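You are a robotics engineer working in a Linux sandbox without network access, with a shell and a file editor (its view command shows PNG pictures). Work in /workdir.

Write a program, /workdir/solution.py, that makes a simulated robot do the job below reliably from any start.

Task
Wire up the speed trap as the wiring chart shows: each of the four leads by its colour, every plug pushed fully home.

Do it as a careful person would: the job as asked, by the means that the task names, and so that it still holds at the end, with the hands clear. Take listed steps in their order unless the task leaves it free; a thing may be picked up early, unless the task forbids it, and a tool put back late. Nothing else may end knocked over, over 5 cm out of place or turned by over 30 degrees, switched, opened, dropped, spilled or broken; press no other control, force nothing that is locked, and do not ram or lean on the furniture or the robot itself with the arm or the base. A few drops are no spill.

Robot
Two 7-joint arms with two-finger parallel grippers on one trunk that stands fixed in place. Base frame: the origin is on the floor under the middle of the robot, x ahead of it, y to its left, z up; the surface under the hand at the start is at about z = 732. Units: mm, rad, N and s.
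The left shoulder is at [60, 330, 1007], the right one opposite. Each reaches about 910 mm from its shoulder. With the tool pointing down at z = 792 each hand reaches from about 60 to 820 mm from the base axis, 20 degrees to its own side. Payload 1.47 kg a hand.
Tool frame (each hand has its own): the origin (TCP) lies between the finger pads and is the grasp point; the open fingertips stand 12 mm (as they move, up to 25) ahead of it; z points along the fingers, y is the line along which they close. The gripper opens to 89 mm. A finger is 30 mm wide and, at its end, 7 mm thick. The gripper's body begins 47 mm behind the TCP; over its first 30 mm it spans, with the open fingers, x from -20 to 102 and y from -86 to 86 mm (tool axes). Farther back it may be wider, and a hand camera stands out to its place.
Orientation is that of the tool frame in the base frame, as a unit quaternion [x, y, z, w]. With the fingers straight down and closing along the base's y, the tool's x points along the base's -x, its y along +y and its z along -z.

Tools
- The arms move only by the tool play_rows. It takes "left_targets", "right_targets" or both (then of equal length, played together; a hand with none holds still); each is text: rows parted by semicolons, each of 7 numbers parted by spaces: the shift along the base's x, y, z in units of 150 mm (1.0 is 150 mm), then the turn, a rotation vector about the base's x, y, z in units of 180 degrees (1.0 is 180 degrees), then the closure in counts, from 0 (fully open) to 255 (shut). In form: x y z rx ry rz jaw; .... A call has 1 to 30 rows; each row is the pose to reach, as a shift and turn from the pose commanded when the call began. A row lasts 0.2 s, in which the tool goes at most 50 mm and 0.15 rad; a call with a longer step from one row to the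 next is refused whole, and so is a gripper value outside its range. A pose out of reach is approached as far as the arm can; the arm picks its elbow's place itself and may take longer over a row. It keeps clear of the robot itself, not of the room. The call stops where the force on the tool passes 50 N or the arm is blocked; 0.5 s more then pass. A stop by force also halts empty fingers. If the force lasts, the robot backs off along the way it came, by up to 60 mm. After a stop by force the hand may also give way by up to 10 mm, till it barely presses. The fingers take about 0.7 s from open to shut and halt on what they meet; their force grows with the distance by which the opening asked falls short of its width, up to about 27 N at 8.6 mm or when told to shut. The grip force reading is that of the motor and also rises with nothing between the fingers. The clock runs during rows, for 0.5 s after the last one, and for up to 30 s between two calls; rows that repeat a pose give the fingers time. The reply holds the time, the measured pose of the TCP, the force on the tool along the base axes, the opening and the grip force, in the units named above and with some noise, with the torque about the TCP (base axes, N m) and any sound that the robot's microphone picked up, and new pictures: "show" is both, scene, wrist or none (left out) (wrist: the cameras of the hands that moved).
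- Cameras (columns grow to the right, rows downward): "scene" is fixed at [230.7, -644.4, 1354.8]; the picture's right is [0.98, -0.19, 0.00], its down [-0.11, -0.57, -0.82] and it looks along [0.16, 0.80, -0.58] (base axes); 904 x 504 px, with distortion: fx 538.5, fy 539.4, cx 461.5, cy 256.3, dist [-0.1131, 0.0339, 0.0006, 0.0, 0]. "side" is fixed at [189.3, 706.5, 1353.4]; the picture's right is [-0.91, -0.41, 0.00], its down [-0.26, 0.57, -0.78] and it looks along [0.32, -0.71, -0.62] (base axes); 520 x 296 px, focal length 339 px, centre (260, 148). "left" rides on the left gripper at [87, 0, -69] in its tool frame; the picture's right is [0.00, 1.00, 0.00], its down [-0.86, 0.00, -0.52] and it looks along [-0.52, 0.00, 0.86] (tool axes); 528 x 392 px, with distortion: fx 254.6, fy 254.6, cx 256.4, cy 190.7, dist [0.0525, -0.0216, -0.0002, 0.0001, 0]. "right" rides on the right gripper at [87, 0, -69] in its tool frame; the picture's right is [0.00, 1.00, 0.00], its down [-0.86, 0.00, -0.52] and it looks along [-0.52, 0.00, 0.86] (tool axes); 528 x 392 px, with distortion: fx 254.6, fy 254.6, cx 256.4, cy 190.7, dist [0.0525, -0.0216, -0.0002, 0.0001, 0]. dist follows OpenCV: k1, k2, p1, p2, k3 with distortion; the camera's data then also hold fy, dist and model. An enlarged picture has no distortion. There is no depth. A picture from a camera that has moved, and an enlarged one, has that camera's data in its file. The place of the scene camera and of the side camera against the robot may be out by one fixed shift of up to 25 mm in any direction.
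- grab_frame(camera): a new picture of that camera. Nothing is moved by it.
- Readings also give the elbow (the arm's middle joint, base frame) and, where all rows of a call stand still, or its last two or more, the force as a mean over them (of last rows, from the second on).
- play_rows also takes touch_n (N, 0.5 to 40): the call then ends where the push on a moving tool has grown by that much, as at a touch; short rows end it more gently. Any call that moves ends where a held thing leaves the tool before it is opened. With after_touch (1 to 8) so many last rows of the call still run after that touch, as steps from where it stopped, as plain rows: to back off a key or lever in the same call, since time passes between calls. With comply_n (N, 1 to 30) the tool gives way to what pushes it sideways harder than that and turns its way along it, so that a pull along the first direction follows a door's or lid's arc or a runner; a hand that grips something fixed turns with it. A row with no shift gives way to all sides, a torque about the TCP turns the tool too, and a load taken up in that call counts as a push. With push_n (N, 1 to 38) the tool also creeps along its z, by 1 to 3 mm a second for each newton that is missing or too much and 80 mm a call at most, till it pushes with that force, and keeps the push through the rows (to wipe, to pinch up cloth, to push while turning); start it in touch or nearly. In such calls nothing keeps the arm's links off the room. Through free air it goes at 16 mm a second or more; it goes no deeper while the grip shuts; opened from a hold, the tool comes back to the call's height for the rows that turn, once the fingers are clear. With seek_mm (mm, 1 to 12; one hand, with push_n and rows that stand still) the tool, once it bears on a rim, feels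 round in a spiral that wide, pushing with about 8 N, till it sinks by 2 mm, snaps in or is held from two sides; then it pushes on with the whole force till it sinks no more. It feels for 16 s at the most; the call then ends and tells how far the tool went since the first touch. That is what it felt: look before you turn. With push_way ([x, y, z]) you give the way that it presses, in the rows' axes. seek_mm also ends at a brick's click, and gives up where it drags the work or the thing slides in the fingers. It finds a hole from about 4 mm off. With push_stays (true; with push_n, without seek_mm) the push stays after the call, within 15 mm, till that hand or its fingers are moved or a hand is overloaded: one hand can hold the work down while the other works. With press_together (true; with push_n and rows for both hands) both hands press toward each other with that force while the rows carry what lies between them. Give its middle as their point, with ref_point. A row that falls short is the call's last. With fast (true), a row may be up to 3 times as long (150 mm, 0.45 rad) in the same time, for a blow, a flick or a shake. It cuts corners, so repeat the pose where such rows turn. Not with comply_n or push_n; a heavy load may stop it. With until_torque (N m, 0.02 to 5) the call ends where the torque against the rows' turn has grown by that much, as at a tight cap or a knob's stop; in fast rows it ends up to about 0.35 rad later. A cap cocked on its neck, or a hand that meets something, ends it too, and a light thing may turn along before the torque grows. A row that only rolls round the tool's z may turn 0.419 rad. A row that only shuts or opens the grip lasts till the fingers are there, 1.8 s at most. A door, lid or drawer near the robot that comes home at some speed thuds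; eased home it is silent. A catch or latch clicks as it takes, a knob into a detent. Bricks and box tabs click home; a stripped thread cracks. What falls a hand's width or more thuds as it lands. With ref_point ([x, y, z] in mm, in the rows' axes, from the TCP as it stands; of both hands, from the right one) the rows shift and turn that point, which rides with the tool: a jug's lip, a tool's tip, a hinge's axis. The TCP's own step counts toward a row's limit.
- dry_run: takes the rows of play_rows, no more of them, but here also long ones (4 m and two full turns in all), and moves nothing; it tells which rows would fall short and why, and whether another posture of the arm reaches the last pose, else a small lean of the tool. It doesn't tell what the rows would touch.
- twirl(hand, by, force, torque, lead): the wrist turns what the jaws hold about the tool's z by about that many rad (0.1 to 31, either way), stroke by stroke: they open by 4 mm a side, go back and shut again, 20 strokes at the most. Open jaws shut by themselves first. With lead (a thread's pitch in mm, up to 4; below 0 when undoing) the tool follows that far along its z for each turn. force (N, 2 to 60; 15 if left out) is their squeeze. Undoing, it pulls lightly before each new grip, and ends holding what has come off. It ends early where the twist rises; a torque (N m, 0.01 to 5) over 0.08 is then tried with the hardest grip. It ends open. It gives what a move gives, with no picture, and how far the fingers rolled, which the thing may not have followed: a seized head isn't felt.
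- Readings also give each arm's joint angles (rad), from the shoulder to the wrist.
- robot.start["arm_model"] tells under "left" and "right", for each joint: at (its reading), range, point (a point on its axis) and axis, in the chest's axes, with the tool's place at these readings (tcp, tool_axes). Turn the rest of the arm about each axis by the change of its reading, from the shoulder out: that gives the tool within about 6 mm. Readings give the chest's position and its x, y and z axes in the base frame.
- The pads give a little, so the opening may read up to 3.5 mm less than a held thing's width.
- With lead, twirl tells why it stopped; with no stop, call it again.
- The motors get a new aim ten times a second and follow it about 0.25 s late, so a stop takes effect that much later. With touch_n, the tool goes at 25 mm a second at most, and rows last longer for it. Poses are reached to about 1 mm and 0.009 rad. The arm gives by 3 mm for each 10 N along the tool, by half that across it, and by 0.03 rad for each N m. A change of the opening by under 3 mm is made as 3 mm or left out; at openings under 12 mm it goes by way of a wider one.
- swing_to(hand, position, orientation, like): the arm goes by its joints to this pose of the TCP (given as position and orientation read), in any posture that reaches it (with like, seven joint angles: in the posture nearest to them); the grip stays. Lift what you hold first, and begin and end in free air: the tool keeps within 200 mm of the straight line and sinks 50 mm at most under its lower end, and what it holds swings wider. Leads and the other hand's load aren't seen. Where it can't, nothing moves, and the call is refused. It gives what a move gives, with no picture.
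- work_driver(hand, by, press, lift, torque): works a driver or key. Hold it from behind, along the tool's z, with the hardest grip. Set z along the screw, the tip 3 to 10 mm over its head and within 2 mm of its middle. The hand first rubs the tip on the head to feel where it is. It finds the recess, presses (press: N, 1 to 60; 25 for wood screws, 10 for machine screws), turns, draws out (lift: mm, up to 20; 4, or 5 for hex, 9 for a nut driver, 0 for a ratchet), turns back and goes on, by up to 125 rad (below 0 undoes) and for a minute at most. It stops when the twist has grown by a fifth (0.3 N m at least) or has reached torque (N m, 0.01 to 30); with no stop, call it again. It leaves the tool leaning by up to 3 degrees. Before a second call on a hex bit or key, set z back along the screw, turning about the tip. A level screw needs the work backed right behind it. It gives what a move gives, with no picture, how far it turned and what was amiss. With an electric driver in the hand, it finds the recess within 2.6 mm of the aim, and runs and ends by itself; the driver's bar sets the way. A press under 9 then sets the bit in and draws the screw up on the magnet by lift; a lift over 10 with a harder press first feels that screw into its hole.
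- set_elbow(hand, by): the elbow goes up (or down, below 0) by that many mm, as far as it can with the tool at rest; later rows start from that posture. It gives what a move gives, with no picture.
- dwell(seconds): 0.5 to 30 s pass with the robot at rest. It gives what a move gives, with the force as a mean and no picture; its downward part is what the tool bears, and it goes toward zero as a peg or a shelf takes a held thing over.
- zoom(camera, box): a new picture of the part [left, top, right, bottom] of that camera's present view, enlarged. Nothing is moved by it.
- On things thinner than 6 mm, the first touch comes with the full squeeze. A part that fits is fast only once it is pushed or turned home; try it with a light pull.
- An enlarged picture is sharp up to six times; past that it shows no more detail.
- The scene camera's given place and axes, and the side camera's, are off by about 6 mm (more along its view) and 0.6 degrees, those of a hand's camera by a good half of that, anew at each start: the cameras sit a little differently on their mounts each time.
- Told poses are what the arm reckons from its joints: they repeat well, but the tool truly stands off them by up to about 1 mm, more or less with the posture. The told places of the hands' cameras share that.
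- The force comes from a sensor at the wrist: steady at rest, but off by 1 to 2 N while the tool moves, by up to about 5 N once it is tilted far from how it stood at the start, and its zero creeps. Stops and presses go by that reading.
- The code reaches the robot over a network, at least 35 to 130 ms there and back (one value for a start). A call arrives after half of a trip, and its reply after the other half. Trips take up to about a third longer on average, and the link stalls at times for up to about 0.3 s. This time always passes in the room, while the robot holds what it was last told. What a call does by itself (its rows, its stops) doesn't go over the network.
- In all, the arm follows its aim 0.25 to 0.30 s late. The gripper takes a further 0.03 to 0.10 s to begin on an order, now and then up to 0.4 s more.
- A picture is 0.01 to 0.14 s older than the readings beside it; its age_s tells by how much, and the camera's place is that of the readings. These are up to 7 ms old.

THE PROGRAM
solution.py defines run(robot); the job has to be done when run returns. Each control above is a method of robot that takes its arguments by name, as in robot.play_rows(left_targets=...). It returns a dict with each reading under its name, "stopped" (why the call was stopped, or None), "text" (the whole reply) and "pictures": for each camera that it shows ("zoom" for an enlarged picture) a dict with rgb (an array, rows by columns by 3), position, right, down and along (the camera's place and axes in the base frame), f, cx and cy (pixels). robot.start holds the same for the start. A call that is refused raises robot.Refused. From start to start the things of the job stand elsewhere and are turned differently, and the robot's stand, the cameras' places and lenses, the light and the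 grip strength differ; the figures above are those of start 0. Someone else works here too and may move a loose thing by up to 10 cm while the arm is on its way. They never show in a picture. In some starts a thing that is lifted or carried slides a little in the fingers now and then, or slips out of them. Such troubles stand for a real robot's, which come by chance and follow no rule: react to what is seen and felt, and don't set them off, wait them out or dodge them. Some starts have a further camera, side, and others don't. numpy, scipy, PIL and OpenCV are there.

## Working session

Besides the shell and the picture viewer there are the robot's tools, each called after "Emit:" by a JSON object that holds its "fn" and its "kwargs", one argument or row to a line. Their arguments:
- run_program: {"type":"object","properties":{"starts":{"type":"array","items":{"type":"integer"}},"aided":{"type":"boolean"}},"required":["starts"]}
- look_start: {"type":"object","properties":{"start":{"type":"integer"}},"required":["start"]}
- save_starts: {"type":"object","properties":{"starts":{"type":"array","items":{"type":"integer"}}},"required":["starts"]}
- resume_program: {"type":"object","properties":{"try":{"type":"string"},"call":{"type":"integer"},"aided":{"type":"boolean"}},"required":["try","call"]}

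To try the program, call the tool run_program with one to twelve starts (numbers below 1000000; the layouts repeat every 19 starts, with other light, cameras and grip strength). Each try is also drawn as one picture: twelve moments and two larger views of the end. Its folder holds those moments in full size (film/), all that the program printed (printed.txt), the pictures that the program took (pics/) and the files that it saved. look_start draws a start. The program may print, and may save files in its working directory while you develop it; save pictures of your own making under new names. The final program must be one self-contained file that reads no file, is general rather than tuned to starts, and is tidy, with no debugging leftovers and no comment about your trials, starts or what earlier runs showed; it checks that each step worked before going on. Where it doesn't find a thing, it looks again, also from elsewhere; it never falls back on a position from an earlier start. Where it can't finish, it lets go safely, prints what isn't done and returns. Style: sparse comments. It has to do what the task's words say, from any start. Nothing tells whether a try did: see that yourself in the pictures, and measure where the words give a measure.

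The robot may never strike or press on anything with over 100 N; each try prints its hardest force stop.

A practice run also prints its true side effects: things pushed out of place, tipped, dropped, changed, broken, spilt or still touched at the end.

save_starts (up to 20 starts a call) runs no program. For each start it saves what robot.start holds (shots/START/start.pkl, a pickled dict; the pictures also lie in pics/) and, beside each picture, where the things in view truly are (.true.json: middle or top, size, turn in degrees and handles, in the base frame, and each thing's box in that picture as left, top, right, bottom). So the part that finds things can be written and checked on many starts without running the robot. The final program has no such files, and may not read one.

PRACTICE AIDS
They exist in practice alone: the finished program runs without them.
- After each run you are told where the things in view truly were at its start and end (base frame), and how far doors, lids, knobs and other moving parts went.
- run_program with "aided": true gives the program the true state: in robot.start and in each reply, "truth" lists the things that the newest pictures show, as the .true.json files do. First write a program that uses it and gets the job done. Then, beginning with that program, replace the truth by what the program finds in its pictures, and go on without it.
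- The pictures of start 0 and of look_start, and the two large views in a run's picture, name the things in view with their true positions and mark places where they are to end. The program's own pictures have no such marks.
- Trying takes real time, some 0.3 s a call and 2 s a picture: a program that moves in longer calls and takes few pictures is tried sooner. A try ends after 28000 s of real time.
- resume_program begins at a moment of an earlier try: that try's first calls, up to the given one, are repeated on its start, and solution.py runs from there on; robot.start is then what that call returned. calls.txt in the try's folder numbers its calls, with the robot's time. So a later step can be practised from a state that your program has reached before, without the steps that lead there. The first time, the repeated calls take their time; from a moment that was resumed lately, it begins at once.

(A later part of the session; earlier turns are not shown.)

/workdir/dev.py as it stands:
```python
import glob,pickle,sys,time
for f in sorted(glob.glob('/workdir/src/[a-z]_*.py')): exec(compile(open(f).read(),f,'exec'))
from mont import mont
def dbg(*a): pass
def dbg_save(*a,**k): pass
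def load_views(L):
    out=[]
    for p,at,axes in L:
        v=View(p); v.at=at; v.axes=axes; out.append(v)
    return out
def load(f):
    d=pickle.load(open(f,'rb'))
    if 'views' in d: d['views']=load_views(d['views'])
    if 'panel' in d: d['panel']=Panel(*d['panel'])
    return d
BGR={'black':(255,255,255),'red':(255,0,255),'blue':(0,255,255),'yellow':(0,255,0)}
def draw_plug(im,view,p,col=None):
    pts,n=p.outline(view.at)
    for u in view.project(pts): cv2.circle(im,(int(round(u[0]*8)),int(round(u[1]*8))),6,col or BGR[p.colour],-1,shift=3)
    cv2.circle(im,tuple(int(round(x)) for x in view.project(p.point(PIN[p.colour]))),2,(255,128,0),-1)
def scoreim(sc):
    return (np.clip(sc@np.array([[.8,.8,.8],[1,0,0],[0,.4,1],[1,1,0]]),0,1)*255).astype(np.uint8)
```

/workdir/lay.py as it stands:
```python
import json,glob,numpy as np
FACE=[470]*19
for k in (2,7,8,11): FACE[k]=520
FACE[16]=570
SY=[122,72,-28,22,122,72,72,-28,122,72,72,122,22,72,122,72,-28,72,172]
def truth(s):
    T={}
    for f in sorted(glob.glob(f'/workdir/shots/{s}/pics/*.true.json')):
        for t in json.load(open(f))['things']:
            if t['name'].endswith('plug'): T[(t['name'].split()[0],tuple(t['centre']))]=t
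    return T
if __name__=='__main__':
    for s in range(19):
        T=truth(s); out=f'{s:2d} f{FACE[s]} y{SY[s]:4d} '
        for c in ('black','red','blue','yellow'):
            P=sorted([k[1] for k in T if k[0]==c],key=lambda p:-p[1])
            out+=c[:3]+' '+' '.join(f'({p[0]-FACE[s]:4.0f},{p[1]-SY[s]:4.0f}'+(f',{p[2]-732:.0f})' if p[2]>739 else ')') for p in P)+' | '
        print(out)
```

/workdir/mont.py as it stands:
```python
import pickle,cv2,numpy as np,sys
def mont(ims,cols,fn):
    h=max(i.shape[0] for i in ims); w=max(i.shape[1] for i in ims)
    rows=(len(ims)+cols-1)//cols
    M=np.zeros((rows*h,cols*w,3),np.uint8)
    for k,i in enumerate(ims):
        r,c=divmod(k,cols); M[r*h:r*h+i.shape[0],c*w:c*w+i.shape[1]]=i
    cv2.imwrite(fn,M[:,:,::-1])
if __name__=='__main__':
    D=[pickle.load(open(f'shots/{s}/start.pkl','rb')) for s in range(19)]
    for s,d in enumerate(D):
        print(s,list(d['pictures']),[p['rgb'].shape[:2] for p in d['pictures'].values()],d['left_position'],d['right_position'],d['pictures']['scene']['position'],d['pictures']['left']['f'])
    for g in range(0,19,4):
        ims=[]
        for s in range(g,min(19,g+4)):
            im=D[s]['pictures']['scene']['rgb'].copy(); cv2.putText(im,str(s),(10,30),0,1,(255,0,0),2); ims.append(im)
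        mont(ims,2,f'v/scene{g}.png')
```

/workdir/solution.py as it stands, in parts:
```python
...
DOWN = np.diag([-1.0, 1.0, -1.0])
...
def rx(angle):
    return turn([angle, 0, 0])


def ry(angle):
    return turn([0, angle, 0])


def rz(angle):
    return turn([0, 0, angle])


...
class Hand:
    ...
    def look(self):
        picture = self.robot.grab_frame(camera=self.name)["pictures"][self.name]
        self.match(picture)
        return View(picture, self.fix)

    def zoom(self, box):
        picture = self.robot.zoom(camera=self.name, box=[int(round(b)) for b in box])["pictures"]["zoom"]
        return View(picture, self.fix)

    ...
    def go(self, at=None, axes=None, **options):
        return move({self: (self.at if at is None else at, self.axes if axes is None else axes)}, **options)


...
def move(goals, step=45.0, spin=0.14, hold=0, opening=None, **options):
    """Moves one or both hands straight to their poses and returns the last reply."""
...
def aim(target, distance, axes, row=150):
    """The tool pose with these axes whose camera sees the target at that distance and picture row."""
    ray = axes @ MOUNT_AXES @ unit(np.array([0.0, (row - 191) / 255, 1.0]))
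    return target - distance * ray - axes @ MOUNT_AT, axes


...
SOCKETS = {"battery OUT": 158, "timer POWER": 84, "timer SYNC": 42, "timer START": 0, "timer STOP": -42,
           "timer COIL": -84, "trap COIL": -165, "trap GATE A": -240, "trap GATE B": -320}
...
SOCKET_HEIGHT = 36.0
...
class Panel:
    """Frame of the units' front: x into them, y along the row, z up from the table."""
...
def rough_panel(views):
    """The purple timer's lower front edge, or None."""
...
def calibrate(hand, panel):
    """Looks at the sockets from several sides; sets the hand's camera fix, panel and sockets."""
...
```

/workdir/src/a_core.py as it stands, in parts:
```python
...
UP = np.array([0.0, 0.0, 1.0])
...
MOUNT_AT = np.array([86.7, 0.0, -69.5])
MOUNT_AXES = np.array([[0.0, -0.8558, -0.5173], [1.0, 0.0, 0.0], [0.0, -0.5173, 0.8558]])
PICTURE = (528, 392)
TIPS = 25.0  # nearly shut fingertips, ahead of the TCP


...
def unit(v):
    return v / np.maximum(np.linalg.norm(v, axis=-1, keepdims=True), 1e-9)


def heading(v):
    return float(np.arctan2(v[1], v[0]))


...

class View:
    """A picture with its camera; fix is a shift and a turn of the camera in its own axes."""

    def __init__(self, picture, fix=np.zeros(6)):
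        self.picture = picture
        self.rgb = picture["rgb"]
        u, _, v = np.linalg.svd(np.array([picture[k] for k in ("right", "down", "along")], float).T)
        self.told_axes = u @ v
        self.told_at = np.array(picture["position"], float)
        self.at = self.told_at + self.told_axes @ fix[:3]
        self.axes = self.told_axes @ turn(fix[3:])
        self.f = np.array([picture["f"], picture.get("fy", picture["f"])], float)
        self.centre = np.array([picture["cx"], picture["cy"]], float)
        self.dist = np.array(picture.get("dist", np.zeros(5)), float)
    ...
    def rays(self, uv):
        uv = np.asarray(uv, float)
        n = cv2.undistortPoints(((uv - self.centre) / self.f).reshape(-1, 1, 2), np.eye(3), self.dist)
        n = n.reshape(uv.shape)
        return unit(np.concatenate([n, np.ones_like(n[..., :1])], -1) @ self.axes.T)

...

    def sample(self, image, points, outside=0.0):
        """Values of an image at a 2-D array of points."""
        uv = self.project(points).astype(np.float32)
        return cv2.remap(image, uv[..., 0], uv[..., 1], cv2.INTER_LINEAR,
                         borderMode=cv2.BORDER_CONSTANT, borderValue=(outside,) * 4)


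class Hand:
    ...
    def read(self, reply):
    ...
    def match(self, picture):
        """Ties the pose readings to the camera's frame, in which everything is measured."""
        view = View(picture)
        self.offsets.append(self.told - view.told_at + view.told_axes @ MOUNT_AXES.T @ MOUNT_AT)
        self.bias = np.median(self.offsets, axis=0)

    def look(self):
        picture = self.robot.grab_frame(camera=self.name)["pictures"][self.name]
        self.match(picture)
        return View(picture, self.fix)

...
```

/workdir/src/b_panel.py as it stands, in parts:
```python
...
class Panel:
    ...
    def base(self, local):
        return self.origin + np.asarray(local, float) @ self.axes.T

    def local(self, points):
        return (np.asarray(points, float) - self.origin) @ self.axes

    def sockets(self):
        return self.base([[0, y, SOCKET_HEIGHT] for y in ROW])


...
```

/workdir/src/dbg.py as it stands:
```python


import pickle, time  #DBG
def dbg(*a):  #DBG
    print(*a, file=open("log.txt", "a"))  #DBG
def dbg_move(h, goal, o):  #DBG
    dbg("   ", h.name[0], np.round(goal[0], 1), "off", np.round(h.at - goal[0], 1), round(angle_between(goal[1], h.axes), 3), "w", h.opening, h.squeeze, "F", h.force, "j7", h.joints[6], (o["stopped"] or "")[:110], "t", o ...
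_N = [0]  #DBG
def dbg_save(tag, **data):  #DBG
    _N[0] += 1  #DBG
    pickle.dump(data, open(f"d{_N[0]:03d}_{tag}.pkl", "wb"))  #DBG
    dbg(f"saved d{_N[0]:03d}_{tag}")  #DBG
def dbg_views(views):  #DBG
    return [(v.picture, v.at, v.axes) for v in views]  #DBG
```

View /workdir/v/a.png

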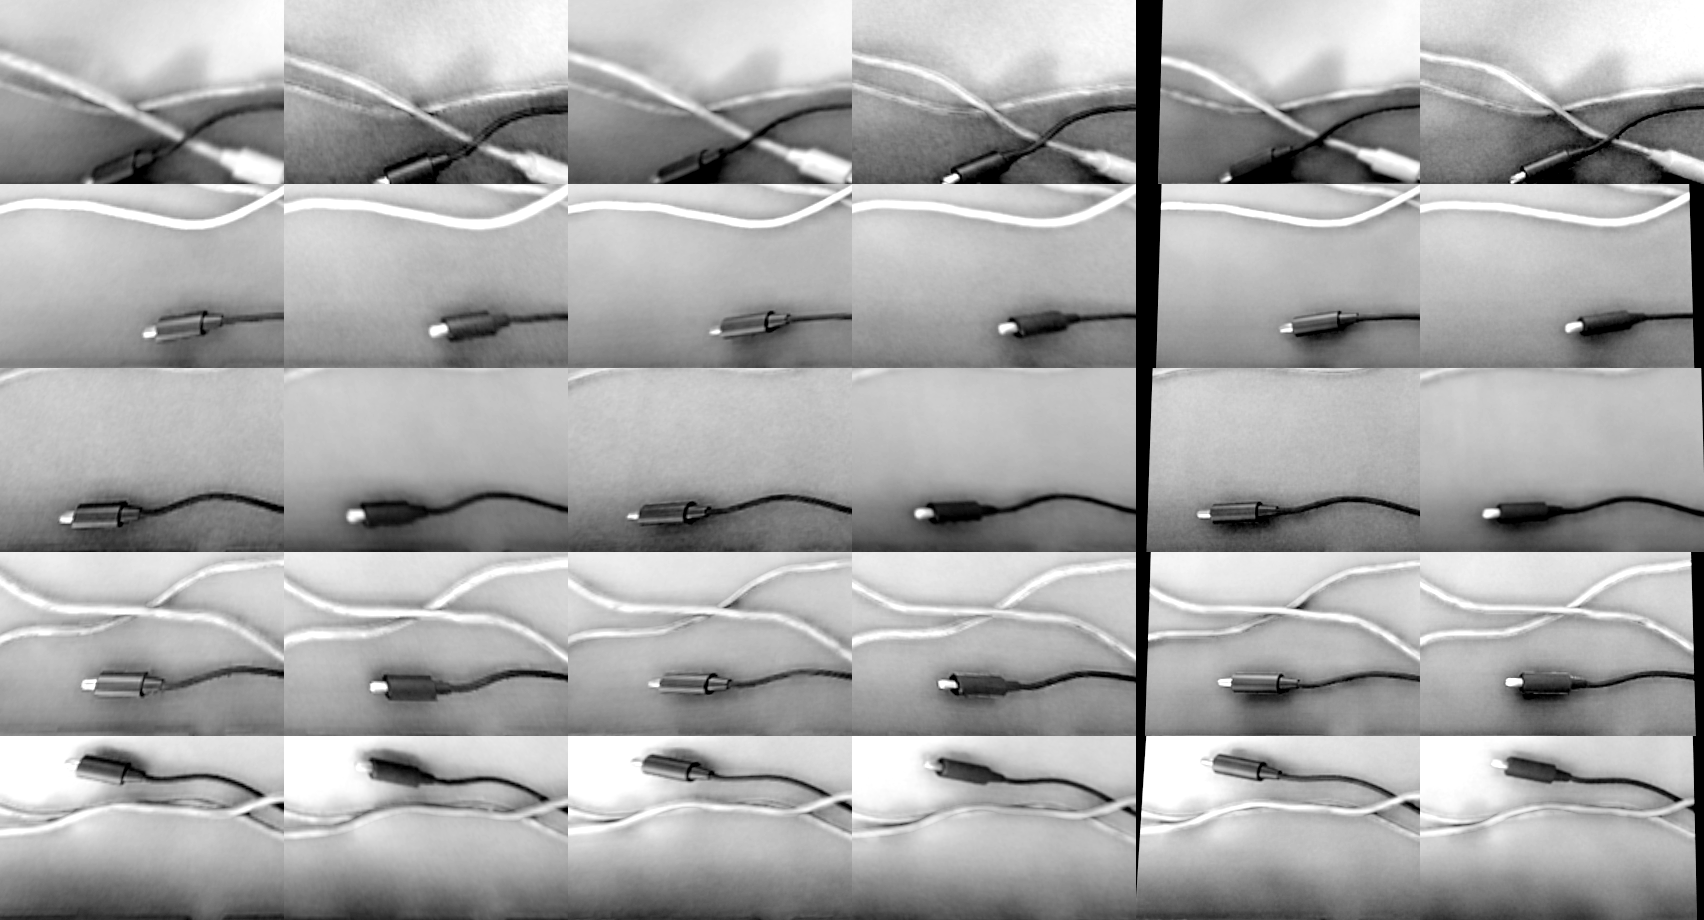

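```bash
cd /workdir && python3 - <<'E'
s=open('src/a_core.py').read()
s=s.replace('''TIPS = 25.0  # nearly shut fingertips, ahead of the TCP
''','')
s=s.replace('''class View:
    """A picture with its camera; fix is a shift and a turn of the camera in its own axes."""

    def __init__(self, picture, fix=np.zeros(6)):
        self.picture = picture
''','''def tips(opening):
    """How far the fingertips stand ahead of the TCP."""
    return np.sqrt(60 ** 2 - (opening / 2 - 7) ** 2) - 35


def corners(xs, ys, zs):
    return np.array([[x, y, z] for x in xs for y in ys for z in zs], float)


class View:
    """A hand camera's picture; fix is a shift and a turn of the camera in its own axes."""

    def __init__(self, picture, fix=np.zeros(6), opening=89.0):
        self.picture, self.opening = picture, opening
''')
s=s.replace('''    def sample(self, image, points, outside=0.0):''','''    def shade(self, solids):
        """The pixels that convex solids, given by their corners, cover."""
        mask = np.zeros(self.rgb.shape[:2], np.uint8)
        for points in solids:
            c = (points - self.at) @ self.axes
            uv = c[:, :2] / np.maximum(c[:, 2:], 10) * self.f + self.centre
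            cv2.fillConvexPoly(mask, cv2.convexHull(np.round(uv).astype(np.int32)), 1)
        return mask > 0

    def fingers(self, margin=1.5):
        """The pixels that the camera's own fingers cover."""
        axes, inner, tip = self.told_axes @ MOUNT_AXES.T, self.opening / 2, tips(self.opening)
        parts = [corners((-16 - margin, 16 + margin), (s * (inner - margin), s * (inner + thick + margin)), zs)
                 for s in (1, -1) for thick, zs in ((7, (tip + margin, tip - 12)), (14, (tip - 11, tip - 50)))]
        return self.shade([self.told_at + (p - MOUNT_AT) @ axes.T for p in parts])

    def sample(self, image, points, outside=0.0):''')
s=s.replace("return View(picture, self.fix)","return View(picture, self.fix, self.opening)")
open('src/a_core.py','w').write(s)
E
cat > src/c_leads.py <<'E'


COLOURS = ("black", "red", "blue", "yellow")
LAYERS = COLOURS + ("metal",)
PIN = {"black": 10.0, "red": 10.0, "blue": 14.0, "yellow": 14.0}
CABLE = {"black": 270.0, "red": 270.0, "blue": 432.0, "yellow": 416.0}
BODY, RADIUS, TAIL = 26.0, 6.0, 38.0  # lengths count back from the plug's shoulder
CABLE_RADIUS = 2.0

# The units as boxes in the panel's frame: x from, x to, y from, y to, top.
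UNITS = np.array([[0, 100, 124, 192, 71], [0, 122, -107, 107, 96], [0, 72, -356, -125, 67],
                  [8, 64, -352, -130, 118]], float)
FIELD = (-300, 0, -560, 250)
CELL = 2.0
LEVELS = np.arange(2.0, 72.0, 3.0)


def ramp(x, low, high):
    return np.clip((x - low) / (high - low), 0, 1)


def excess(image, width, hidden=None):
    """How far each pixel stands above its surroundings, for things narrower than width pixels."""
    shrink = max(1, int(width / 17))
    disc = cv2.getStructuringElement(cv2.MORPH_ELLIPSE, (int(width / shrink) | 1,) * 2)
    small = cv2.GaussianBlur(image, (0, 0), 0.7 * shrink)[::shrink, ::shrink]
    if hidden is not None:
        hidden = hidden[::shrink, ::shrink]
        floor = np.where(hidden, -9, cv2.erode(np.where(hidden, 9, small).astype(np.float32), disc))
    else:
        floor = cv2.erode(small, disc)
    return image - cv2.resize(cv2.dilate(floor.astype(np.float32), disc), image.shape[::-1])


def colour_scores(view, panel, distance):
    """How much each pixel looks like a lead of each colour, or like a pin; NaN where that can't be seen."""
    mm = view.f[0] / distance
    fingers = view.fingers()
    units = fingers | view.shade([panel.base(corners((x0 - 1, x1), (y0, y1), (0, top)))
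                                  for x0, x1, y0, y1, top in UNITS])
    logs = np.log(cv2.GaussianBlur(view.rgb.astype(np.float32), (0, 0), 0.6) + 10)
    neutral = (np.ptp(logs, axis=2) < 0.25) & ~units
    if neutral.sum() > 1000:
        logs -= np.median(logs[neutral] - logs[neutral].mean(1, keepdims=True), axis=0)
    r, g, b = logs.transpose(2, 0, 1)
    red = ramp(r - g, 0.25, 0.65) * ramp(r - 2 * g + b, 0.1, 0.35)
    yellow = ramp(g - b - 1.2 * (r - g), 0.04, 0.12 + 0.35 * ramp(-g, -5.5, -5.3)) * ramp(r - b, 0.1, 0.25)
    blue = ramp(excess(b - r, 24 * mm), 0.1, 0.45) * ramp(b - r, 0.2, 0.55) * ramp(g - r, 0.03, 0.18)
    dark, chroma = -logs.max(2), np.ptp(logs, axis=2)
    contact = cv2.GaussianBlur(np.maximum(np.maximum(red, yellow), blue), (0, 0), 3 * mm)
    black = ramp(0.8 * excess(dark, 24 * mm, units) + 0.7 * excess(dark, 9 * mm, units) - 0.5 * contact, 0.15, 0.55)
    black *= 1 - ramp(chroma, 0.18, 0.35)
    metal = ramp(excess(logs.min(2), 10 * mm, units), 0.08, 0.35) * (1 - ramp(chroma, 0.25, 0.5))
    scores = np.dstack([black, red, blue, yellow, metal]).astype(np.float32)
    scores[fingers] = np.nan
    scores[units, 0] = scores[units, 4] = np.nan
    return scores


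class Plug:
    """A plug by its shoulder (where the pin begins) and the way that the pin points."""

    def __init__(self, colour, shoulder, way, score=0.0):
        self.colour, self.shoulder, self.way, self.score = colour, np.array(shoulder, float), unit(way), score

    def point(self, s):
        return self.shoulder + np.multiply.outer(s, self.way)

    def outline(self, eye):
        """Points on the silhouette as seen from eye, and their outward normals."""
        sight = unit(self.point(-13.0) - eye)
        across = unit(np.cross(self.way, sight))
        away = np.cross(across, self.way)
        body, taper = np.linspace(-BODY + 2, -2, 9), np.linspace(-TAIL + 1.5, -BODY - 3.5, 4)
        radii = np.r_[np.full(9, RADIUS), np.interp(taper, [-TAIL, -BODY], [2.9, 4.4])]
        middle = self.point(np.r_[body, taper])
        points = [middle + side * radii[:, None] * across for side in (1, -1)]
        normals = [np.tile(side * across, (13, 1)) for side in (1, -1)]
        forward = unit(self.way - sight * (self.way @ sight))
        lean = np.sign(self.way @ sight) * np.sign(away @ sight)
        for s, end, offsets in ((-0.2, 1, (-4.6, -3.8, 3.8, 4.6)), (-BODY + 0.2, -1, (-5.1, 5.1))):
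            y = np.array(offsets)[:, None]
            rim = y * across - end * lean * np.sqrt(5.8 ** 2 - y ** 2) * away
            tangent = np.cross(self.way, rim)
            normal = unit(np.cross(tangent, sight))
            points.append(self.point(s) + rim)
            normals.append(normal * np.sign(normal @ forward * end)[:, None])
        return np.vstack(points), np.vstack(normals)


class Seen:
    """Several views with their colour scores."""

    def __init__(self, views, panel, distance=None):
        self.views, self.panel = views, panel
        self.scores = [
            colour_scores(v, panel, distance or (v.at[2] - panel.origin[2]) / max(0.5, -v.rays(np.array(PICTURE) / 2)[2]))
            for v in views]
        self.layers = [dict(zip(LAYERS, cv2.split(s))) for s in self.scores]

    def volume(self):
        """Colour scores of the cells over the table (level, x, y, colour), as all views that see them agree."""
        shape = int((FIELD[1] - FIELD[0]) / CELL), int((FIELD[3] - FIELD[2]) / CELL)
        total = np.zeros((len(LEVELS), *shape, 4), np.float32)
        count = np.zeros_like(total)
        for view, score in zip(self.views, self.scores):
            valid = np.isfinite(score[..., :4]).astype(np.float32)
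            score = np.nan_to_num(score[..., :4])
            evidence = np.log(np.maximum(score, 0.3 * score[..., 1:].max(-1, keepdims=True)) + 0.03) * valid
            lens = np.array([[view.f[0], 0, view.centre[0]], [0, view.f[1], view.centre[1]], [0, 0, 1]])
            for i, z in enumerate(LEVELS):
                corner = self.panel.base([FIELD[0], FIELD[2], z]) - view.at
                plane = lens @ view.axes.T @ np.c_[self.panel.axes[:, [1, 0]] * CELL, corner]
                for into, image in ((total, evidence), (count, valid)):
                    into[i] += cv2.warpPerspective(image, plane, shape[::-1],
                                                   flags=cv2.INTER_LINEAR | cv2.WARP_INVERSE_MAP)
        return np.exp(total / np.maximum(count, 0.1)) * ramp(count, 1.0, 2.0)

    def mean(self, layer, shoulders, ways, stations):
        """A layer's mean over the views at stations (along, across) of plugs at these poses."""
        values = []
        for view, layers in zip(self.views, self.layers):
            across = unit(np.cross(ways, shoulders - view.at))
            points = (shoulders[:, None] + stations[None, :, :1] * ways[:, None]
                      + stations[None, :, 1:] * across[:, None])
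            values.append(view.sample(layers[layer], points, np.nan))
        known = np.isfinite(values)
        return np.where(known, values, 0).sum(0) / np.maximum(known.sum(0), 1)

    def likeness(self, colour, shoulders, ways):
        """How well plugs at these poses match the pictures: about 1 for a clear match."""
        stations = np.array([(s, y) for s in (-3, -8, -13, -18, -23) for y in (-4.2, 0, 4.2)]
                            + [(-29, -2), (-29, 2), (-33, 0), (-36, 0), (-41, 0)]
                            + [(s, y) for s in (-3, -10, -17, -24) for y in (-8.2, 8.2)]
                            + [(s, y) for s in (-32, -36) for y in (-6.2, 6.2)]
                            + [(s, y) for s in (5, 8) for y in (-4.5, 0, 4.5)])
        weights = np.r_[[0.65 / 15] * 15, [0.35 / 5] * 5, [-0.45 / 8] * 8, [-0.2 / 4] * 4, [-0.35 / 6] * 6]
        score = self.mean(colour, shoulders, ways, stations) @ weights
        if colour == "black":
            pin = np.array([(3.0, 0), (5, 0), (7.5, 0), (-3, 0), (13, 0)])
            score += self.mean("metal", shoulders, ways, pin) @ [0.13, 0.13, 0.13, -0.1, -0.1]
        return score

    def refine(self, plug, reach=3.0, level=None):
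        """Fits a plug to its edges in the views; level, if given, is the height at which it probably lies."""
        steps = np.linspace(-1, 1, 41)
        for span in (reach, reach, reach * 0.6, reach * 0.4):
            rows, targets, weights = [], [], []
            side = unit(np.cross(UP, plug.way))
            lift = np.cross(plug.way, side)
            middle = plug.point(-13.0)
            for view, layers in zip(self.views, self.layers):
                points, normals = plug.outline(view.at)
                profile = view.sample(layers[plug.colour],
                                      points[:, None] + span * steps[None, :, None] * normals[:, None], np.nan)
                known = np.isfinite(profile).all(1)
                fall = -ndi.gaussian_filter1d(np.nan_to_num(profile), 10 * 0.6 / span, axis=1, order=1) * 20 / span
                best = (fall * (1 - 0.3 * steps ** 2)).argmax(1)
                strength = fall[np.arange(len(best)), best] * known * (best > 0) * (best < 40)
                arm = (points - middle) @ plug.way
                rows.append(np.c_[normals, arm * (normals @ side), arm * (normals @ lift)])
                targets.append(span * steps[best])
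                weights.append(ramp(strength, 0.08, 0.3))
            rows, targets, weights = np.vstack(rows), np.concatenate(targets), np.concatenate(weights)
            rows = np.c_[rows, np.ones(len(rows))]
            prior = np.diag([0.05, 0.05, 0.3, 1.0, 4.0, 2.0])
            wish = np.array([0, 0, 0 if level is None else 0.3 * (level - middle[2]), 0, -4.0 * plug.way[2], 0])
            w = weights
            for _ in range(4):
                x = np.linalg.lstsq(np.vstack([rows * w[:, None], prior]), np.r_[targets * w, wish], rcond=None)[0]
                w = weights / np.hypot(1, (targets - rows @ x) / 0.4)
            way = unit(plug.way + x[3] * side + x[4] * lift)
            plug = Plug(plug.colour, middle + x[:3] + 13 * way, way)
        plug.score = float(self.likeness(plug.colour, plug.shoulder[None], plug.way[None])[0])
        return plug

    def search(self, colour, around, spread, yaws, heights=(0.0,), step=2.0):
        """The best matching level plug with its middle near a point."""
        grid = np.arange(-spread, spread + 0.1, step)
        x, y, z, yaw = (a.ravel() for a in np.meshgrid(grid, grid, heights, yaws))
        ways = np.c_[np.cos(yaw), np.sin(yaw), 0 * yaw]
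        shoulders = around + np.c_[x, y, z] + 13 * ways
        scores = np.concatenate([self.likeness(colour, shoulders[i:i + 20000], ways[i:i + 20000])
                                 for i in range(0, len(ways), 20000)])
        best = scores.argmax()
        return Plug(colour, shoulders[best], ways[best], float(scores[best]))


def cell_points(panel, level, i, j):
    return panel.base(np.stack([FIELD[0] + i * CELL, FIELD[2] + j * CELL, LEVELS[level]], -1))


def find_plugs(seen, volume, colour):
    """Plug-shaped things of a colour, best first."""
    thick = ndi.gaussian_filter(volume, (1.0, 2.0, 2.0), mode="nearest") * (1 - 0.002 * LEVELS[:, None, None])
    flat = thick.max(0)
    peaks = np.argwhere((flat == ndi.maximum_filter(flat, 7)) & (flat > 0.2))
    plugs = []
    for i, j in sorted(peaks, key=lambda p: -flat[tuple(p)])[:14]:
        around = cell_points(seen.panel, thick[:, i, j].argmax(), i, j)
        around[2] = max(around[2], seen.panel.origin[2] + RADIUS)
        plug = seen.search(colour, around, 9, np.radians(np.arange(0, 360, 12)), step=3)
        if plug.score > 0.25:
            plug = seen.search(colour, plug.point(-13.0), 2, heading(plug.way) + np.radians([-8, -4, 0, 4, 8]),
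                               (-4, -2, 0, 2), step=1)
            plugs.append(max(plug, seen.refine(plug), key=lambda p: p.score - 0.08 * (p is plug)))
    kept = []
    for plug in sorted(plugs, key=lambda p: -p.score):
        if plug.score > 0.4 and all(np.linalg.norm(plug.point(-13.0) - p.point(-13.0)) > 11.5 for p in kept):
            kept.append(plug)
    return kept


def run_lengths(points):
    return np.r_[0, np.cumsum(np.linalg.norm(np.diff(points, axis=0), axis=1))]


class Tracer:
    """Cheapest ways along the cells of one colour."""

    def __init__(self, volume, panel):
        self.volume, self.panel = volume, panel
        self.flat = ndi.gaussian_filter(volume.max(0), 0.6)
        cost = 1 + 14 * (1 - ramp(self.flat, 0.05, 0.8)) ** 2
        index = np.arange(cost.size).reshape(cost.shape)
        pairs = [(index[:-1], index[1:], 1), (index[:, :-1], index[:, 1:], 1),
                 (index[:-1, :-1], index[1:, 1:], 1.414), (index[:-1, 1:], index[1:, :-1], 1.414)]
        a, b = (np.concatenate([p[k].ravel() for p in pairs]) for k in (0, 1))
        length = np.concatenate([np.full(p[0].size, p[2] * CELL) for p in pairs])
        self.graph = coo_matrix((length * (cost.flat[a] + cost.flat[b]) / 2, (a, b)), (cost.size,) * 2).tocsr()
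        self.trees = {}

    def node(self, point):
        x, y, _ = self.panel.local(point)
        cell = np.round([(x - FIELD[0]) / CELL, (y - FIELD[2]) / CELL]).astype(int)
        return np.ravel_multi_index(cell, self.flat.shape, mode="clip")

    def trace(self, start, end=None):
        """Points every 3 mm along the cable from start, and how clearly each is seen. With no end, as far as it goes."""
        first = self.node(start)
        if first not in self.trees:
            self.trees[first] = dijkstra(self.graph, False, first, return_predecessors=True)
        cost, before = self.trees[first]
        if end is None:
            gain = np.zeros(cost.size)
            for n in np.argsort(cost)[1:np.count_nonzero(cost < 1200)]:
                gain[n] = gain[before[n]] + self.flat.flat[n] - 0.35
            nodes = [int(gain.argmax())]
        else:
            nodes = [self.node(end)]
        while before[nodes[-1]] >= 0:
            nodes.append(before[nodes[-1]])
        i, j = np.unravel_index(nodes[::-1], self.flat.shape)
        column = self.volume[:, i, j].T - 0.002 * LEVELS
        jump = 0.24 * np.subtract.outer(*[np.arange(len(LEVELS))] * 2) ** 2
        value, back = -0.01 * (LEVELS - self.panel.local(start)[2]) ** 2, []
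        for here in column:
            options = value[None] - jump
            back.append(options.argmax(1))
            value = options.max(1) + here
        levels = [int(value.argmax())]
        for b in back[:0:-1]:
            levels.append(b[levels[-1]])
        points = cell_points(self.panel, np.array(levels[::-1]), i, j)
        points = ndi.gaussian_filter1d(points, 1.5, axis=0, mode="nearest")
        run = run_lengths(points)
        at = np.linspace(0, run[-1], max(2, int(round(run[-1] / 3)) + 1))
        return np.stack([np.interp(at, run, p) for p in points.T], -1), np.interp(at, run, self.flat[i, j])


class Lead:
    """A lead's cable, from the first of its plugs to the second; None stands for a plug that isn't seen."""

    def __init__(self, colour, plugs, tracer):
        self.colour, self.plugs = colour, list(plugs)
        first, second = plugs
        self.cable, clear = tracer.trace(first.point(-TAIL), second and second.point(-TAIL))
        length = run_lengths(self.cable)[-1]
        leaving = [unit(c[min(5, len(c) - 1)] - c[0]) @ -p.way
                   for p, c in zip(plugs, (self.cable, self.cable[::-1])) if p]
        self.score = (sum(min(p.score, 1.0) if p else 0.3 for p in plugs) + 2 * ramp(clear, 0.1, 0.5).mean()
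                      - max(0, abs(length - CABLE[colour]) - (12 if second else 45)) / 60
                      - sum(ramp(-np.array(leaving), -0.7, 0.3)))


def find_lead(seen, volume, colour, home=()):
    """The best lead of a colour, given those of its plugs that are known to be in their sockets."""
    tracer = Tracer(volume, seen.panel)
    if len(home) == 2:
        return Lead(colour, home, tracer)
    loose = [p for p in find_plugs(seen, volume, colour)
             if all(np.linalg.norm(p.point(-13.0) - h.point(-13.0)) > 15 for h in home)][:6]
    firsts = list(home) or loose[:4]
    pairs = [(a, b) for k, a in enumerate(firsts) for b in (loose if home else loose[k + 1:])]
    leads = [Lead(colour, pair, tracer) for pair in pairs + [(a, None) for a in firsts[:2]]]
    return max(leads, key=lambda lead: lead.score, default=None)
E
cat > t3.py <<'E'
exec(open('dev.py').read())
import lay
from multiprocessing import Pool
def one(s):
    d=load(f'runs/008_start{s}/d001_survey.pkl'); t=time.time(); T=lay.truth(s); P=d['panel']
    seen=Seen(d['views'],P); V=seen.volume()
    top=cv2.resize(scoreim(V.max(0)),None,fx=2,fy=2); out=f'{s:2d} '
    for k,c in enumerate(COLOURS):
        L=find_lead(seen,V[...,k],c)
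        tp=np.array([q[1] for q in T if q[0]==c])
        out+=f'{c[:3]} {L.score:.1f} L{len(L.cable)*3:3d} '
        for p in L.plugs:
            if p is None: out+='NONE '; continue
            e=p.point((PIN[c]-TAIL)/2)-tp; e=e[np.linalg.norm(e,axis=1).argmin()]
            out+=f'[{p.score:.2f} {np.linalg.norm(e[:2]):.0f} {e[2]:+.0f}]'
            for x,y,z in P.local(p.point(np.array([0.,-38]))): cv2.circle(top,(int(y-FIELD[2]),int(x-FIELD[0])),3,(255,0,255),-1)
        out+=' | '
        for x,y,z in P.local(L.cable): cv2.circle(top,(int(y-FIELD[2]),int(x-FIELD[0])),0,(0,255,0),-1)
    print(out,round(time.time()-t,1),flush=True)
    return top
if __name__=='__main__':
    cv2.setNumThreads(1)
    with Pool(2) as p: ims=p.map(one,(0,1,2,8,9,10,11,12,14,16,17,18))
    mont(ims,2,'v/a.png')
E
sed -i 's/np.clip(sc@np.array/np.clip(np.nan_to_num(sc[...,:4])@np.array/; s/\[\[.8,.8,.8\],\[1,0,0\],\[0,.4,1\],\[1,1,0\]\]/[[.8,.8,.8],[.8,0,0],[0,.2,1],[.7,.6,0]]/' dev.py
OMP_NUM_THREADS=1 python3 t3.py
```

```text
 2 bla 3.9 L273 [1.08 2 +0][0.92 3 -2] | red 4.0 L267 [1.00 2 -1][0.99 2 +1] | blu 3.9 L432 [1.00 2 +0][0.96 3 +1] | yel 3.9 L417 [1.00 2 -0][0.99 2 +0] |  8.3
 0 bla 4.0 L276 [1.07 1 -0][1.01 2 -0] | red 4.0 L270 [1.00 1 +0][0.98 1 -0] | blu 4.0 L429 [1.00 1 +0][1.00 0 +1] | yel 4.0 L414 [1.00 0 +1][1.00 1 -0] |  9.0
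 8 bla 3.1 L324 [0.95 2 -0]NONE  | red 4.0 L270 [1.00 2 +0][0.98 1 +0] | blu 4.0 L432 [1.00 2 +0][0.99 1 +0] | yel 4.0 L414 [1.00 0 +0][1.00 1 +0] |  8.5
 1 bla 3.9 L276 [0.97 2 -1][0.94 1 -1] | red 4.0 L270 [1.00 2 -1][0.97 0 -0] | blu 3.9 L432 [1.00 2 -0][0.89 2 -1] | yel 3.9 L417 [1.00 2 -0][0.99 2 +0] |  9.3
 9 bla 4.0 L276 [1.04 1 +2][1.04 2 +2] | red 3.8 L270 [1.00 2 +2][0.85 2 +0] | blu 3.9 L432 [1.00 2 +1][1.00 3 +2] | yel 3.8 L414 [0.99 1 +1][0.86 2 +1] |  8.6
11 bla 3.6 L276 [0.86 1 +0][0.73 1 +0] | red 3.9 L270 [1.00 1 +0][0.97 1 -0] | blu 4.0 L429 [1.00 1 -0][1.00 1 -1] | yel 3.9 L414 [0.99 1 -0][0.95 1 +0] |  8.4
10 bla 3.8 L276 [0.97 0 -1][0.88 1 +2] | red 3.6 L273 [1.00 1 +0][0.80 1 -3] | blu 4.0 L429 [1.00 0 -0][1.00 3 +3] | yel 4.0 L417 [1.00 2 +3][0.99 0 -0] |  7.8
12 bla 4.0 L273 [1.15 2 +1][0.97 1 +2] | red 3.9 L270 [0.99 1 -0][0.94 1 +1] | blu 3.8 L432 [1.00 0 +0][0.81 2 -0] | yel 4.0 L414 [1.00 1 -0][0.99 1 +1] |  8.6
14 bla 3.6 L273 [0.84 1 +1][0.74 1 -0] | red 3.9 L267 [0.99 0 +0][0.95 2 -1] | blu 4.0 L429 [1.00 1 +0][0.99 1 -0] | yel 4.0 L414 [1.00 2 +0][0.98 1 +0] |  9.5
17 bla 3.4 L285 [0.70 1 +2][0.69 7 -3] | red 3.8 L267 [0.99 0 +2][0.79 2 +1] | blu 3.9 L429 [1.00 3 +1][0.99 1 +2] | yel 4.0 L411 [1.00 0 +1][1.00 3 -1] |  8.6
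16 bla 3.8 L273 [0.92 2 +1][0.86 1 +0] | red 4.0 L270 [0.99 1 -0][0.98 2 +3] | blu 3.5 L432 [1.00 2 +1][0.87 1 -0] | yel 3.3 L456 [1.00 2 +1]NONE  |  7.5
18 bla 3.6 L279 [0.95 2 +0][0.66 0 +2] | red 3.9 L270 [1.00 1 -1][0.97 1 +1] | blu 3.9 L435 [1.00 0 -1][0.94 1 +1] | yel 4.0 L414 [1.00 1 -0][1.00 1 -1] |  10.0
```

```bash
cd /workdir && cat > t4.py <<'E'
exec(open('dev.py').read())
import lay
ims=[]
for s,c,at in ((8,'black',(495,-56,738)),(16,'yellow',(352,-409,738)),(10,'red',(413,-176,738))):
    d=load(f'runs/008_start{s}/d001_survey.pkl'); P=d['panel']
    seen=Seen(d['views'],P); V=seen.volume(); k=COLOURS.index(c)
    print([(np.round(p.point(-14.)).tolist(),round(np.degrees(heading(p.way))),round(p.score,2)) for p in find_plugs(seen,V[...,k],c)])
    p=seen.search(c,np.array(at,float),3,np.radians(np.arange(0,360,5))); print(p.point(-14.),p.score,seen.refine(p).score)
    X,Y=np.meshgrid(np.arange(-30,30,.4),np.arange(-45,45,.4),indexing='ij'); pts=np.stack([X,Y,0*X],-1)+at
    ims+=[v.sample(v.rgb,pts) for v in d['views']]+[scoreim(v.sample(sc[...,:4].copy(),pts)) for v,sc in zip(d['views'],seen.scores)]
mont(ims,6,'v/a.png')
E
python3 t4.py
```

```text
[([482.0, 254.0, 738.0], 93, 0.95), ([407.0, -382.0, 755.0], -116, 0.55), ([500.0, -407.0, 741.0], -72, 0.51), ([490.0, 192.0, 737.0], -78, 0.48), ([477.0, 142.0, 733.0], -106, 0.48), ([511.0, -341.0, 735.0], 180, 0.43), ([490.0, -3.0, 734.0], -91, 0.43)]
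[498. -58. 738.] 0.6416544342343695 0.6391819454399712
[([331.0, 43.0, 739.0], 93, 1.0), ([352.0, -394.0, 738.0], 80, 0.64), ([343.0, -33.0, 736.0], -72, 0.51), ([327.0, -103.0, 736.0], 94, 0.49), ([340.0, -331.0, 737.0], 106, 0.49), ([333.0, -162.0, 738.0], 116, 0.44), ([355.0, -220.0, 735.0], -76, 0.43), ([341.0, -286.0, 735.0], -106, 0.43)]
[ 351. -405.  738.] 0.7889313121841083 0.8049470654718744
[([430.0, 136.0, 738.0], 87, 1.0), ([414.0, -176.0, 735.0], -93, 0.8), ([458.0, -408.0, 740.0], 85, 0.58), ([427.0, 97.0, 735.0], -95, 0.46)]
[ 414.08715574 -176.0038053   738.        ] 0.847705332867219 0.798294441095437
```

View /workdir/v/a.png

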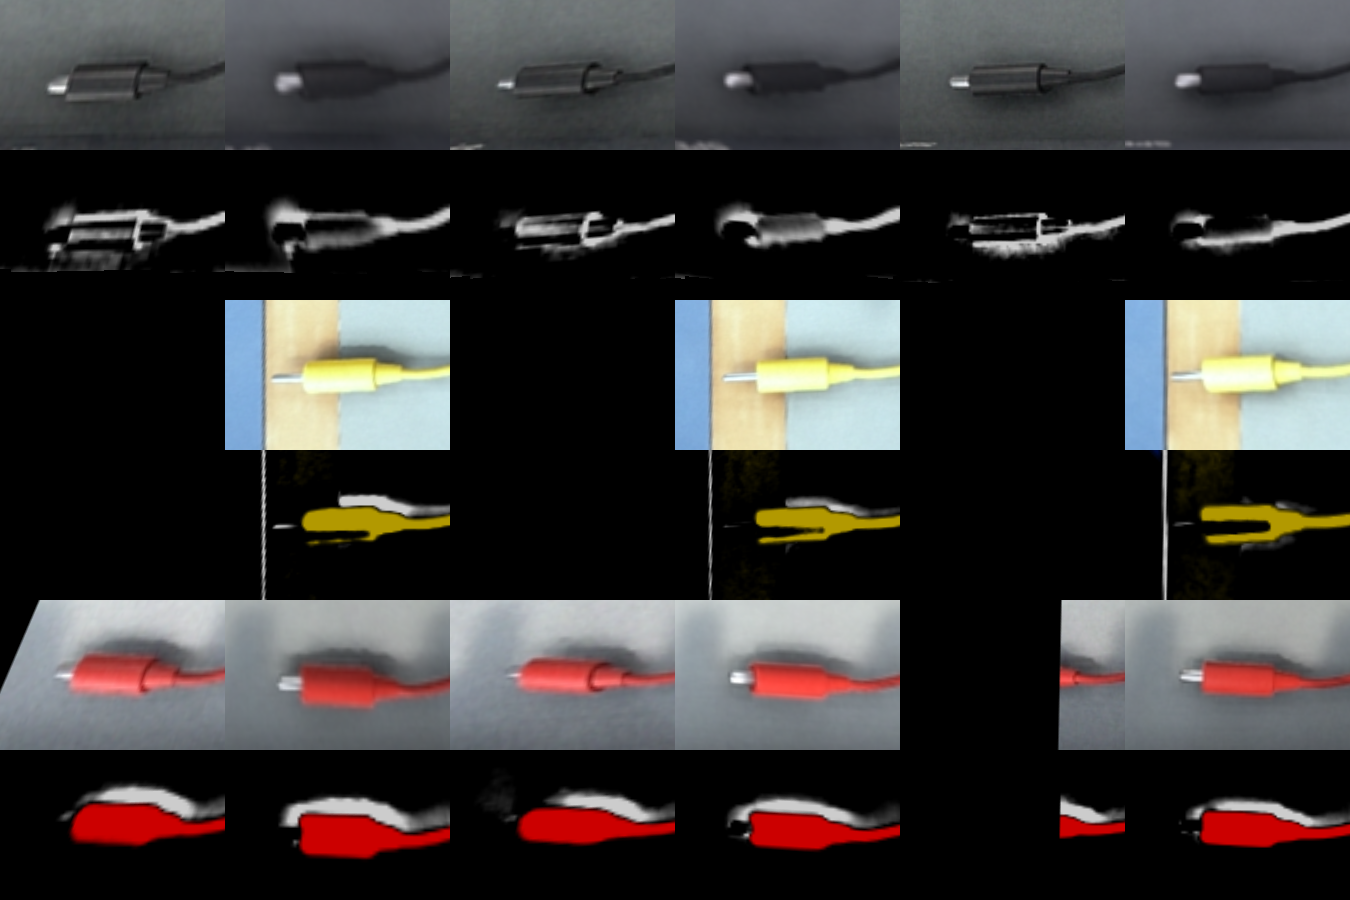

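```bash
cd /workdir && python3 - <<'E'
s=open('src/c_leads.py').read()
s=s.replace('''    blue = ramp(excess(b''','''    glare = cv2.morphologyEx(yellow, cv2.MORPH_CLOSE, np.ones((int(8 * mm) | 1,) * 2, np.uint8))
    yellow = np.where(view.rgb[..., :2].min(2) > 243, glare, yellow)
    blue = ramp(excess(b''')
s=s.replace('''        plug = seen.search(colour, around, 9, np.radians(np.arange(0, 360, 12)), step=3)
        if plug.score > 0.25:
            plug = seen.search(colour, plug.point(-13.0), 2, heading(plug.way) + np.radians([-8, -4, 0, 4, 8]),
                               (-4, -2, 0, 2), step=1)
            plugs.append(max(plug, seen.refine(plug), key=lambda p: p.score - 0.08 * (p is plug)))
''','''        plug = seen.search(colour, around, 9, np.radians(np.arange(0, 360, 12)), step=3)
        if plug.score > 0.25:
            plugs.append(seen.settle(plug))
''')
s=s.replace('''

def cell_points(''','''
    def settle(self, plug, level=None):
        """A roughly placed plug, placed well."""
        middle = plug.point(-13.0)
        heights = np.maximum(np.array([-4, -2, 0, 2]), self.panel.origin[2] + RADIUS - 2 - middle[2])
        plug = self.search(plug.colour, middle, 2, heading(plug.way) + np.radians([-8, -4, 0, 4, 8]), heights, 1)
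        refined = self.refine(plug, level=level)
        return refined if refined.score > plug.score - 0.08 else plug


def cell_points(''')
s=s.replace('''    leads = [Lead(colour, pair, tracer) for pair in pairs + [(a, None) for a in firsts[:2]]]
''','''    leads = [Lead(colour, pair, tracer) for pair in pairs]
    for first in firsts[:2]:
        leads.append(Lead(colour, (first, None), tracer))
        cable = leads[-1].cable
        end = np.searchsorted(run_lengths(cable), CABLE[colour] - 5)
        if run_lengths(cable)[-1] > CABLE[colour] - 25:
            way = unit((cable[end - 1] - cable[end - 8]) * [1, 1, 0])
            around = np.maximum(cable[end - 1] + 30 * way, [-1e3, -1e3, seen.panel.origin[2] + RADIUS])
            second = seen.settle(seen.search(colour, around, 18, heading(way) + np.radians(np.arange(-40, 41, 10)), step=3))
            if second.score > 0.4:
                leads.append(Lead(colour, (first, second), tracer))
''')
open('src/c_leads.py','w').write(s)
E
OMP_NUM_THREADS=1 python3 t3.py
```

```text
 0 bla 4.0 L276 [1.07 1 -0][1.01 2 -0] | red 4.0 L270 [1.00 1 +0][0.98 1 -0] | blu 4.0 L429 [1.00 1 +0][1.00 0 +1] | yel 4.0 L414 [1.00 0 +1][1.00 1 -0] |  10.0
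 2 bla 3.9 L273 [1.08 2 +0][0.92 3 -2] | red 4.0 L267 [1.00 2 -1][0.99 2 +1] | blu 3.9 L432 [1.00 2 +0][0.96 3 +1] | yel 3.9 L417 [1.00 2 -0][0.99 2 +0] |  11.5
 1 bla 3.9 L276 [0.97 2 -1][0.94 1 -1] | red 4.0 L270 [1.00 2 -1][0.97 0 -0] | blu 3.9 L432 [1.00 2 -0][0.89 2 -1] | yel 3.9 L414 [0.99 2 +0][1.00 2 -0] |  10.1
 8 bla 3.6 L273 [0.95 2 -0][0.63 2 -0] | red 4.0 L270 [1.00 2 +0][0.98 1 +0] | blu 4.0 L432 [1.00 2 +0][0.99 1 +0] | yel 4.0 L414 [1.00 0 +0][1.00 1 +0] |  11.1
 9 bla 4.0 L276 [1.04 1 +2][1.04 2 +2] | red 3.8 L270 [1.00 2 +2][0.85 2 +0] | blu 3.9 L432 [1.00 3 +2][1.00 2 +1] | yel 3.8 L414 [0.99 1 +1][0.89 2 +1] |  9.7
11 bla 3.6 L273 [0.73 1 +0][0.87 1 +0] | red 3.9 L270 [1.00 1 +0][0.97 1 -0] | blu 4.0 L429 [1.00 1 -0][1.00 1 -1] | yel 3.9 L414 [0.99 1 -0][0.95 1 +0] |  10.7
10 bla 4.0 L273 [0.97 0 -1][1.01 2 +2] | red 3.6 L273 [0.80 1 -3][1.00 1 +0] | blu 4.0 L429 [1.00 3 +3][1.00 0 -0] | yel 4.0 L417 [1.00 2 +3][0.99 0 -0] |  9.0
12 bla 4.0 L273 [1.15 2 +1][0.97 1 +2] | red 3.9 L270 [0.99 1 -0][0.94 1 +1] | blu 3.8 L432 [1.00 0 +0][0.81 2 -0] | yel 4.0 L414 [0.99 1 +1][1.00 1 -0] |  9.6
14 bla 3.6 L273 [0.84 1 +1][0.74 1 -0] | red 3.9 L267 [0.99 0 +0][0.95 2 -1] | blu 4.0 L429 [1.00 1 +0][0.99 1 -0] | yel 4.0 L414 [1.00 2 +0][0.98 1 +0] |  9.2
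17 bla 3.7 L273 [0.70 1 +2][1.02 4 -0] | red 3.8 L267 [0.99 0 +2][0.79 2 +1] | blu 3.9 L429 [0.99 1 +2][1.00 3 +1] | yel 4.0 L411 [1.00 0 +1][1.00 3 -1] |  10.5
16 bla 3.8 L273 [0.92 2 +1][0.86 1 +0] | red 4.0 L270 [0.99 1 -0][0.98 2 +3] | blu 3.5 L432 [1.00 2 +1][0.87 1 -0] | yel 4.0 L414 [1.00 2 +1][0.97 0 +1] |  9.3
18 bla 3.6 L279 [0.66 0 +2][1.00 2 +0] | red 3.9 L270 [1.00 1 -1][0.97 1 +1] | blu 3.9 L435 [1.00 0 -1][0.95 1 +1] | yel 4.0 L414 [1.00 1 -1][1.00 1 -0] |  11.2
```

```bash
cd /workdir && cat > src/d_bench.py <<'E'


class Bench:
    """The two hands, the units and what is known of the leads."""

    def __init__(self, robot):
        self.robot = robot
        self.hands = [Hand(robot, "left"), Hand(robot, "right")]
        self.panel = None
        self.leads = {}
        self.home = {}

    def other(self, hand):
        return self.hands[hand is self.hands[0]]

    def park(self, hand):
        hand.go([340, hand.side * 360, 1000], DOWN)

    def find_units(self):
        rough = rough_panel([View(h.lens) for h in self.hands])
        for hand in self.hands:
            self.park(self.other(hand))
            if not calibrate(hand, rough):
                return False
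        self.panel = Panel(np.mean([h.panel.origin for h in self.hands], axis=0),
                           np.mean([h.panel.yaw for h in self.hands]))
        self.park(self.hands[1])
        return True

    def plugged(self, colour):
        return [Plug(colour, self.panel.base([0, SOCKETS[name], SOCKET_HEIGHT]), self.panel.axes[:, 0], 1.0)
                for name, c in self.home.items() if c == colour]

    def survey(self):
        panel, views = self.panel, []
        for back, aside in ((290, 10), (150, 90), (60, -20)):
            goals = {}
            for hand in self.hands:
                target = np.array([-140, -150 + hand.side * 150, 0])
                sight = target - [-back, target[1] + hand.side * aside, 345]
                axes = (panel.axes @ rx(np.arctan2(sight[1], np.hypot(sight[0], sight[2])))
                        @ ry(0.272 - np.arctan2(sight[0], -sight[2])) @ DOWN)
                goals[hand] = aim(panel.base(target), np.linalg.norm(sight), axes, row=120)
            move(goals, hold=2, opening=89)
            for hand in self.hands:
                view = hand.zoom([76, 0, 436, 270])
                view.at = panel.base(hand.panel.local(view.at))
                view.axes = panel.axes @ hand.panel.axes.T @ view.axes
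                views.append(view)
        dbg_save("survey", views=dbg_views(views), panel=(panel.origin, panel.yaw), home=self.home)  #DBG
        self.seen = Seen(views, panel)
        volume = self.seen.volume()
        self.leads = {c: find_lead(self.seen, volume[..., k], c, self.plugged(c)) for k, c in enumerate(COLOURS)}
        dbg_leads(self)  #DBG
E
cat >> src/dbg.py <<'E'
def dbg_leads(b):  #DBG
    for c, l in b.leads.items():  #DBG
        dbg("  ", c, l and (round(float(l.score), 1), len(l.cable) * 3, [p and (np.round(b.panel.local(p.point(-14.0))).astype(int).tolist(), round(np.degrees(heading(p.way))), round(p.score, 2)) for p in l.plugs]))  #DBG
E
sed -i 's/return \[(v.picture, v.at, v.axes) for v in views\]/return [(v.picture, v.at, v.axes, v.opening) for v in views]/' src/dbg.py
python3 - <<'E'
s=open('dev.py').read()
s=s.replace("for p,at,axes in L:\n        v=View(p);","for p,at,axes,*w in L:\n        v=View(p,opening=w[0] if w else 89);")
open('dev.py','w').write(s)
E
cat > e6.py <<'E'


def end_of(b,colour,side):
    l=b.leads[colour]; k=int((l.plugs[1].shoulder[1]-l.plugs[0].shoulder[1])*side>0)
    return l.plugs[k],(l.cable[::-1] if k else l.cable)
def drag(b,h,p,top,by,axes=DOWN,n=4):
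    P=b.panel; z=P.origin[2]
    p=h.panel.base(P.local(p))
    h.go([p[0]-40,p[1],z+200],axes,opening=0)
    h.go([p[0],p[1],z+25+top+10],axes,hold=1,step=25)
    h.go([p[0],p[1],z+25-3],axes,touch_n=2.5,step=2)
    h.go(h.at+by,h.axes,step=4,push_n=n)
    dbg_save('drag',views=dbg_views([h.look()]))
    h.go(h.at+[0,0,20],step=10)
    h.go([h.at[0]-30,h.at[1],z+230])
def run(robot):
    b=Bench(robot); b.find_units(); b.survey(); L,R=b.hands
    p,c=end_of(b,'black',1); dbg('TEST1',b.panel.local(c[5])); b.park(R)
    drag(b,L,c[5]+[-5,0,0],4,[-60,0,0])
    p,c=end_of(b,'black',-1); dbg('TEST2'); b.park(L)
    drag(b,R,p.point(-13.)+[-8,0,0],12,[-60,0,0]); b.park(R)
    b.survey()
    p,c=end_of(b,'blue',-1); dbg('TEST3'); b.park(L)
    drag(b,R,c[15],4,[0,-60,0]); b.park(R)
    p,c=end_of(b,'red',1); dbg('TEST4'); z=b.panel.origin[2]
    q=c[15]; ax=rz(heading(c[11]-c[19]))@DOWN
    L.go([q[0],q[1],z+200],ax,opening=16); L.go([q[0],q[1],z+37],ax,hold=1); L.go([q[0],q[1],z+22],ax,touch_n=2.5,step=2)
    L.go(L.at+[0,0,1.0],hold=1); L.go(hold=4,opening=0); L.go(L.at+[0,0,15],step=5); L.go(L.at+[0,-50,0],step=10)
    dbg_save('grasp',views=dbg_views([L.look()]))
    L.go(L.at+[0,0,-13],step=5); L.go(hold=3,opening=16); L.go(L.at+[0,0,200]); b.park(L)
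    b.survey()
E
cat > mk.sh <<'E'
#!/bin/bash
cd /workdir; cat src/[a-z]_*.py src/dbg.py $1 > solution.py; python3 -m py_compile solution.py
E
chmod +x mk.sh; ./mk.sh e6.py
```

```text
(no output)
```

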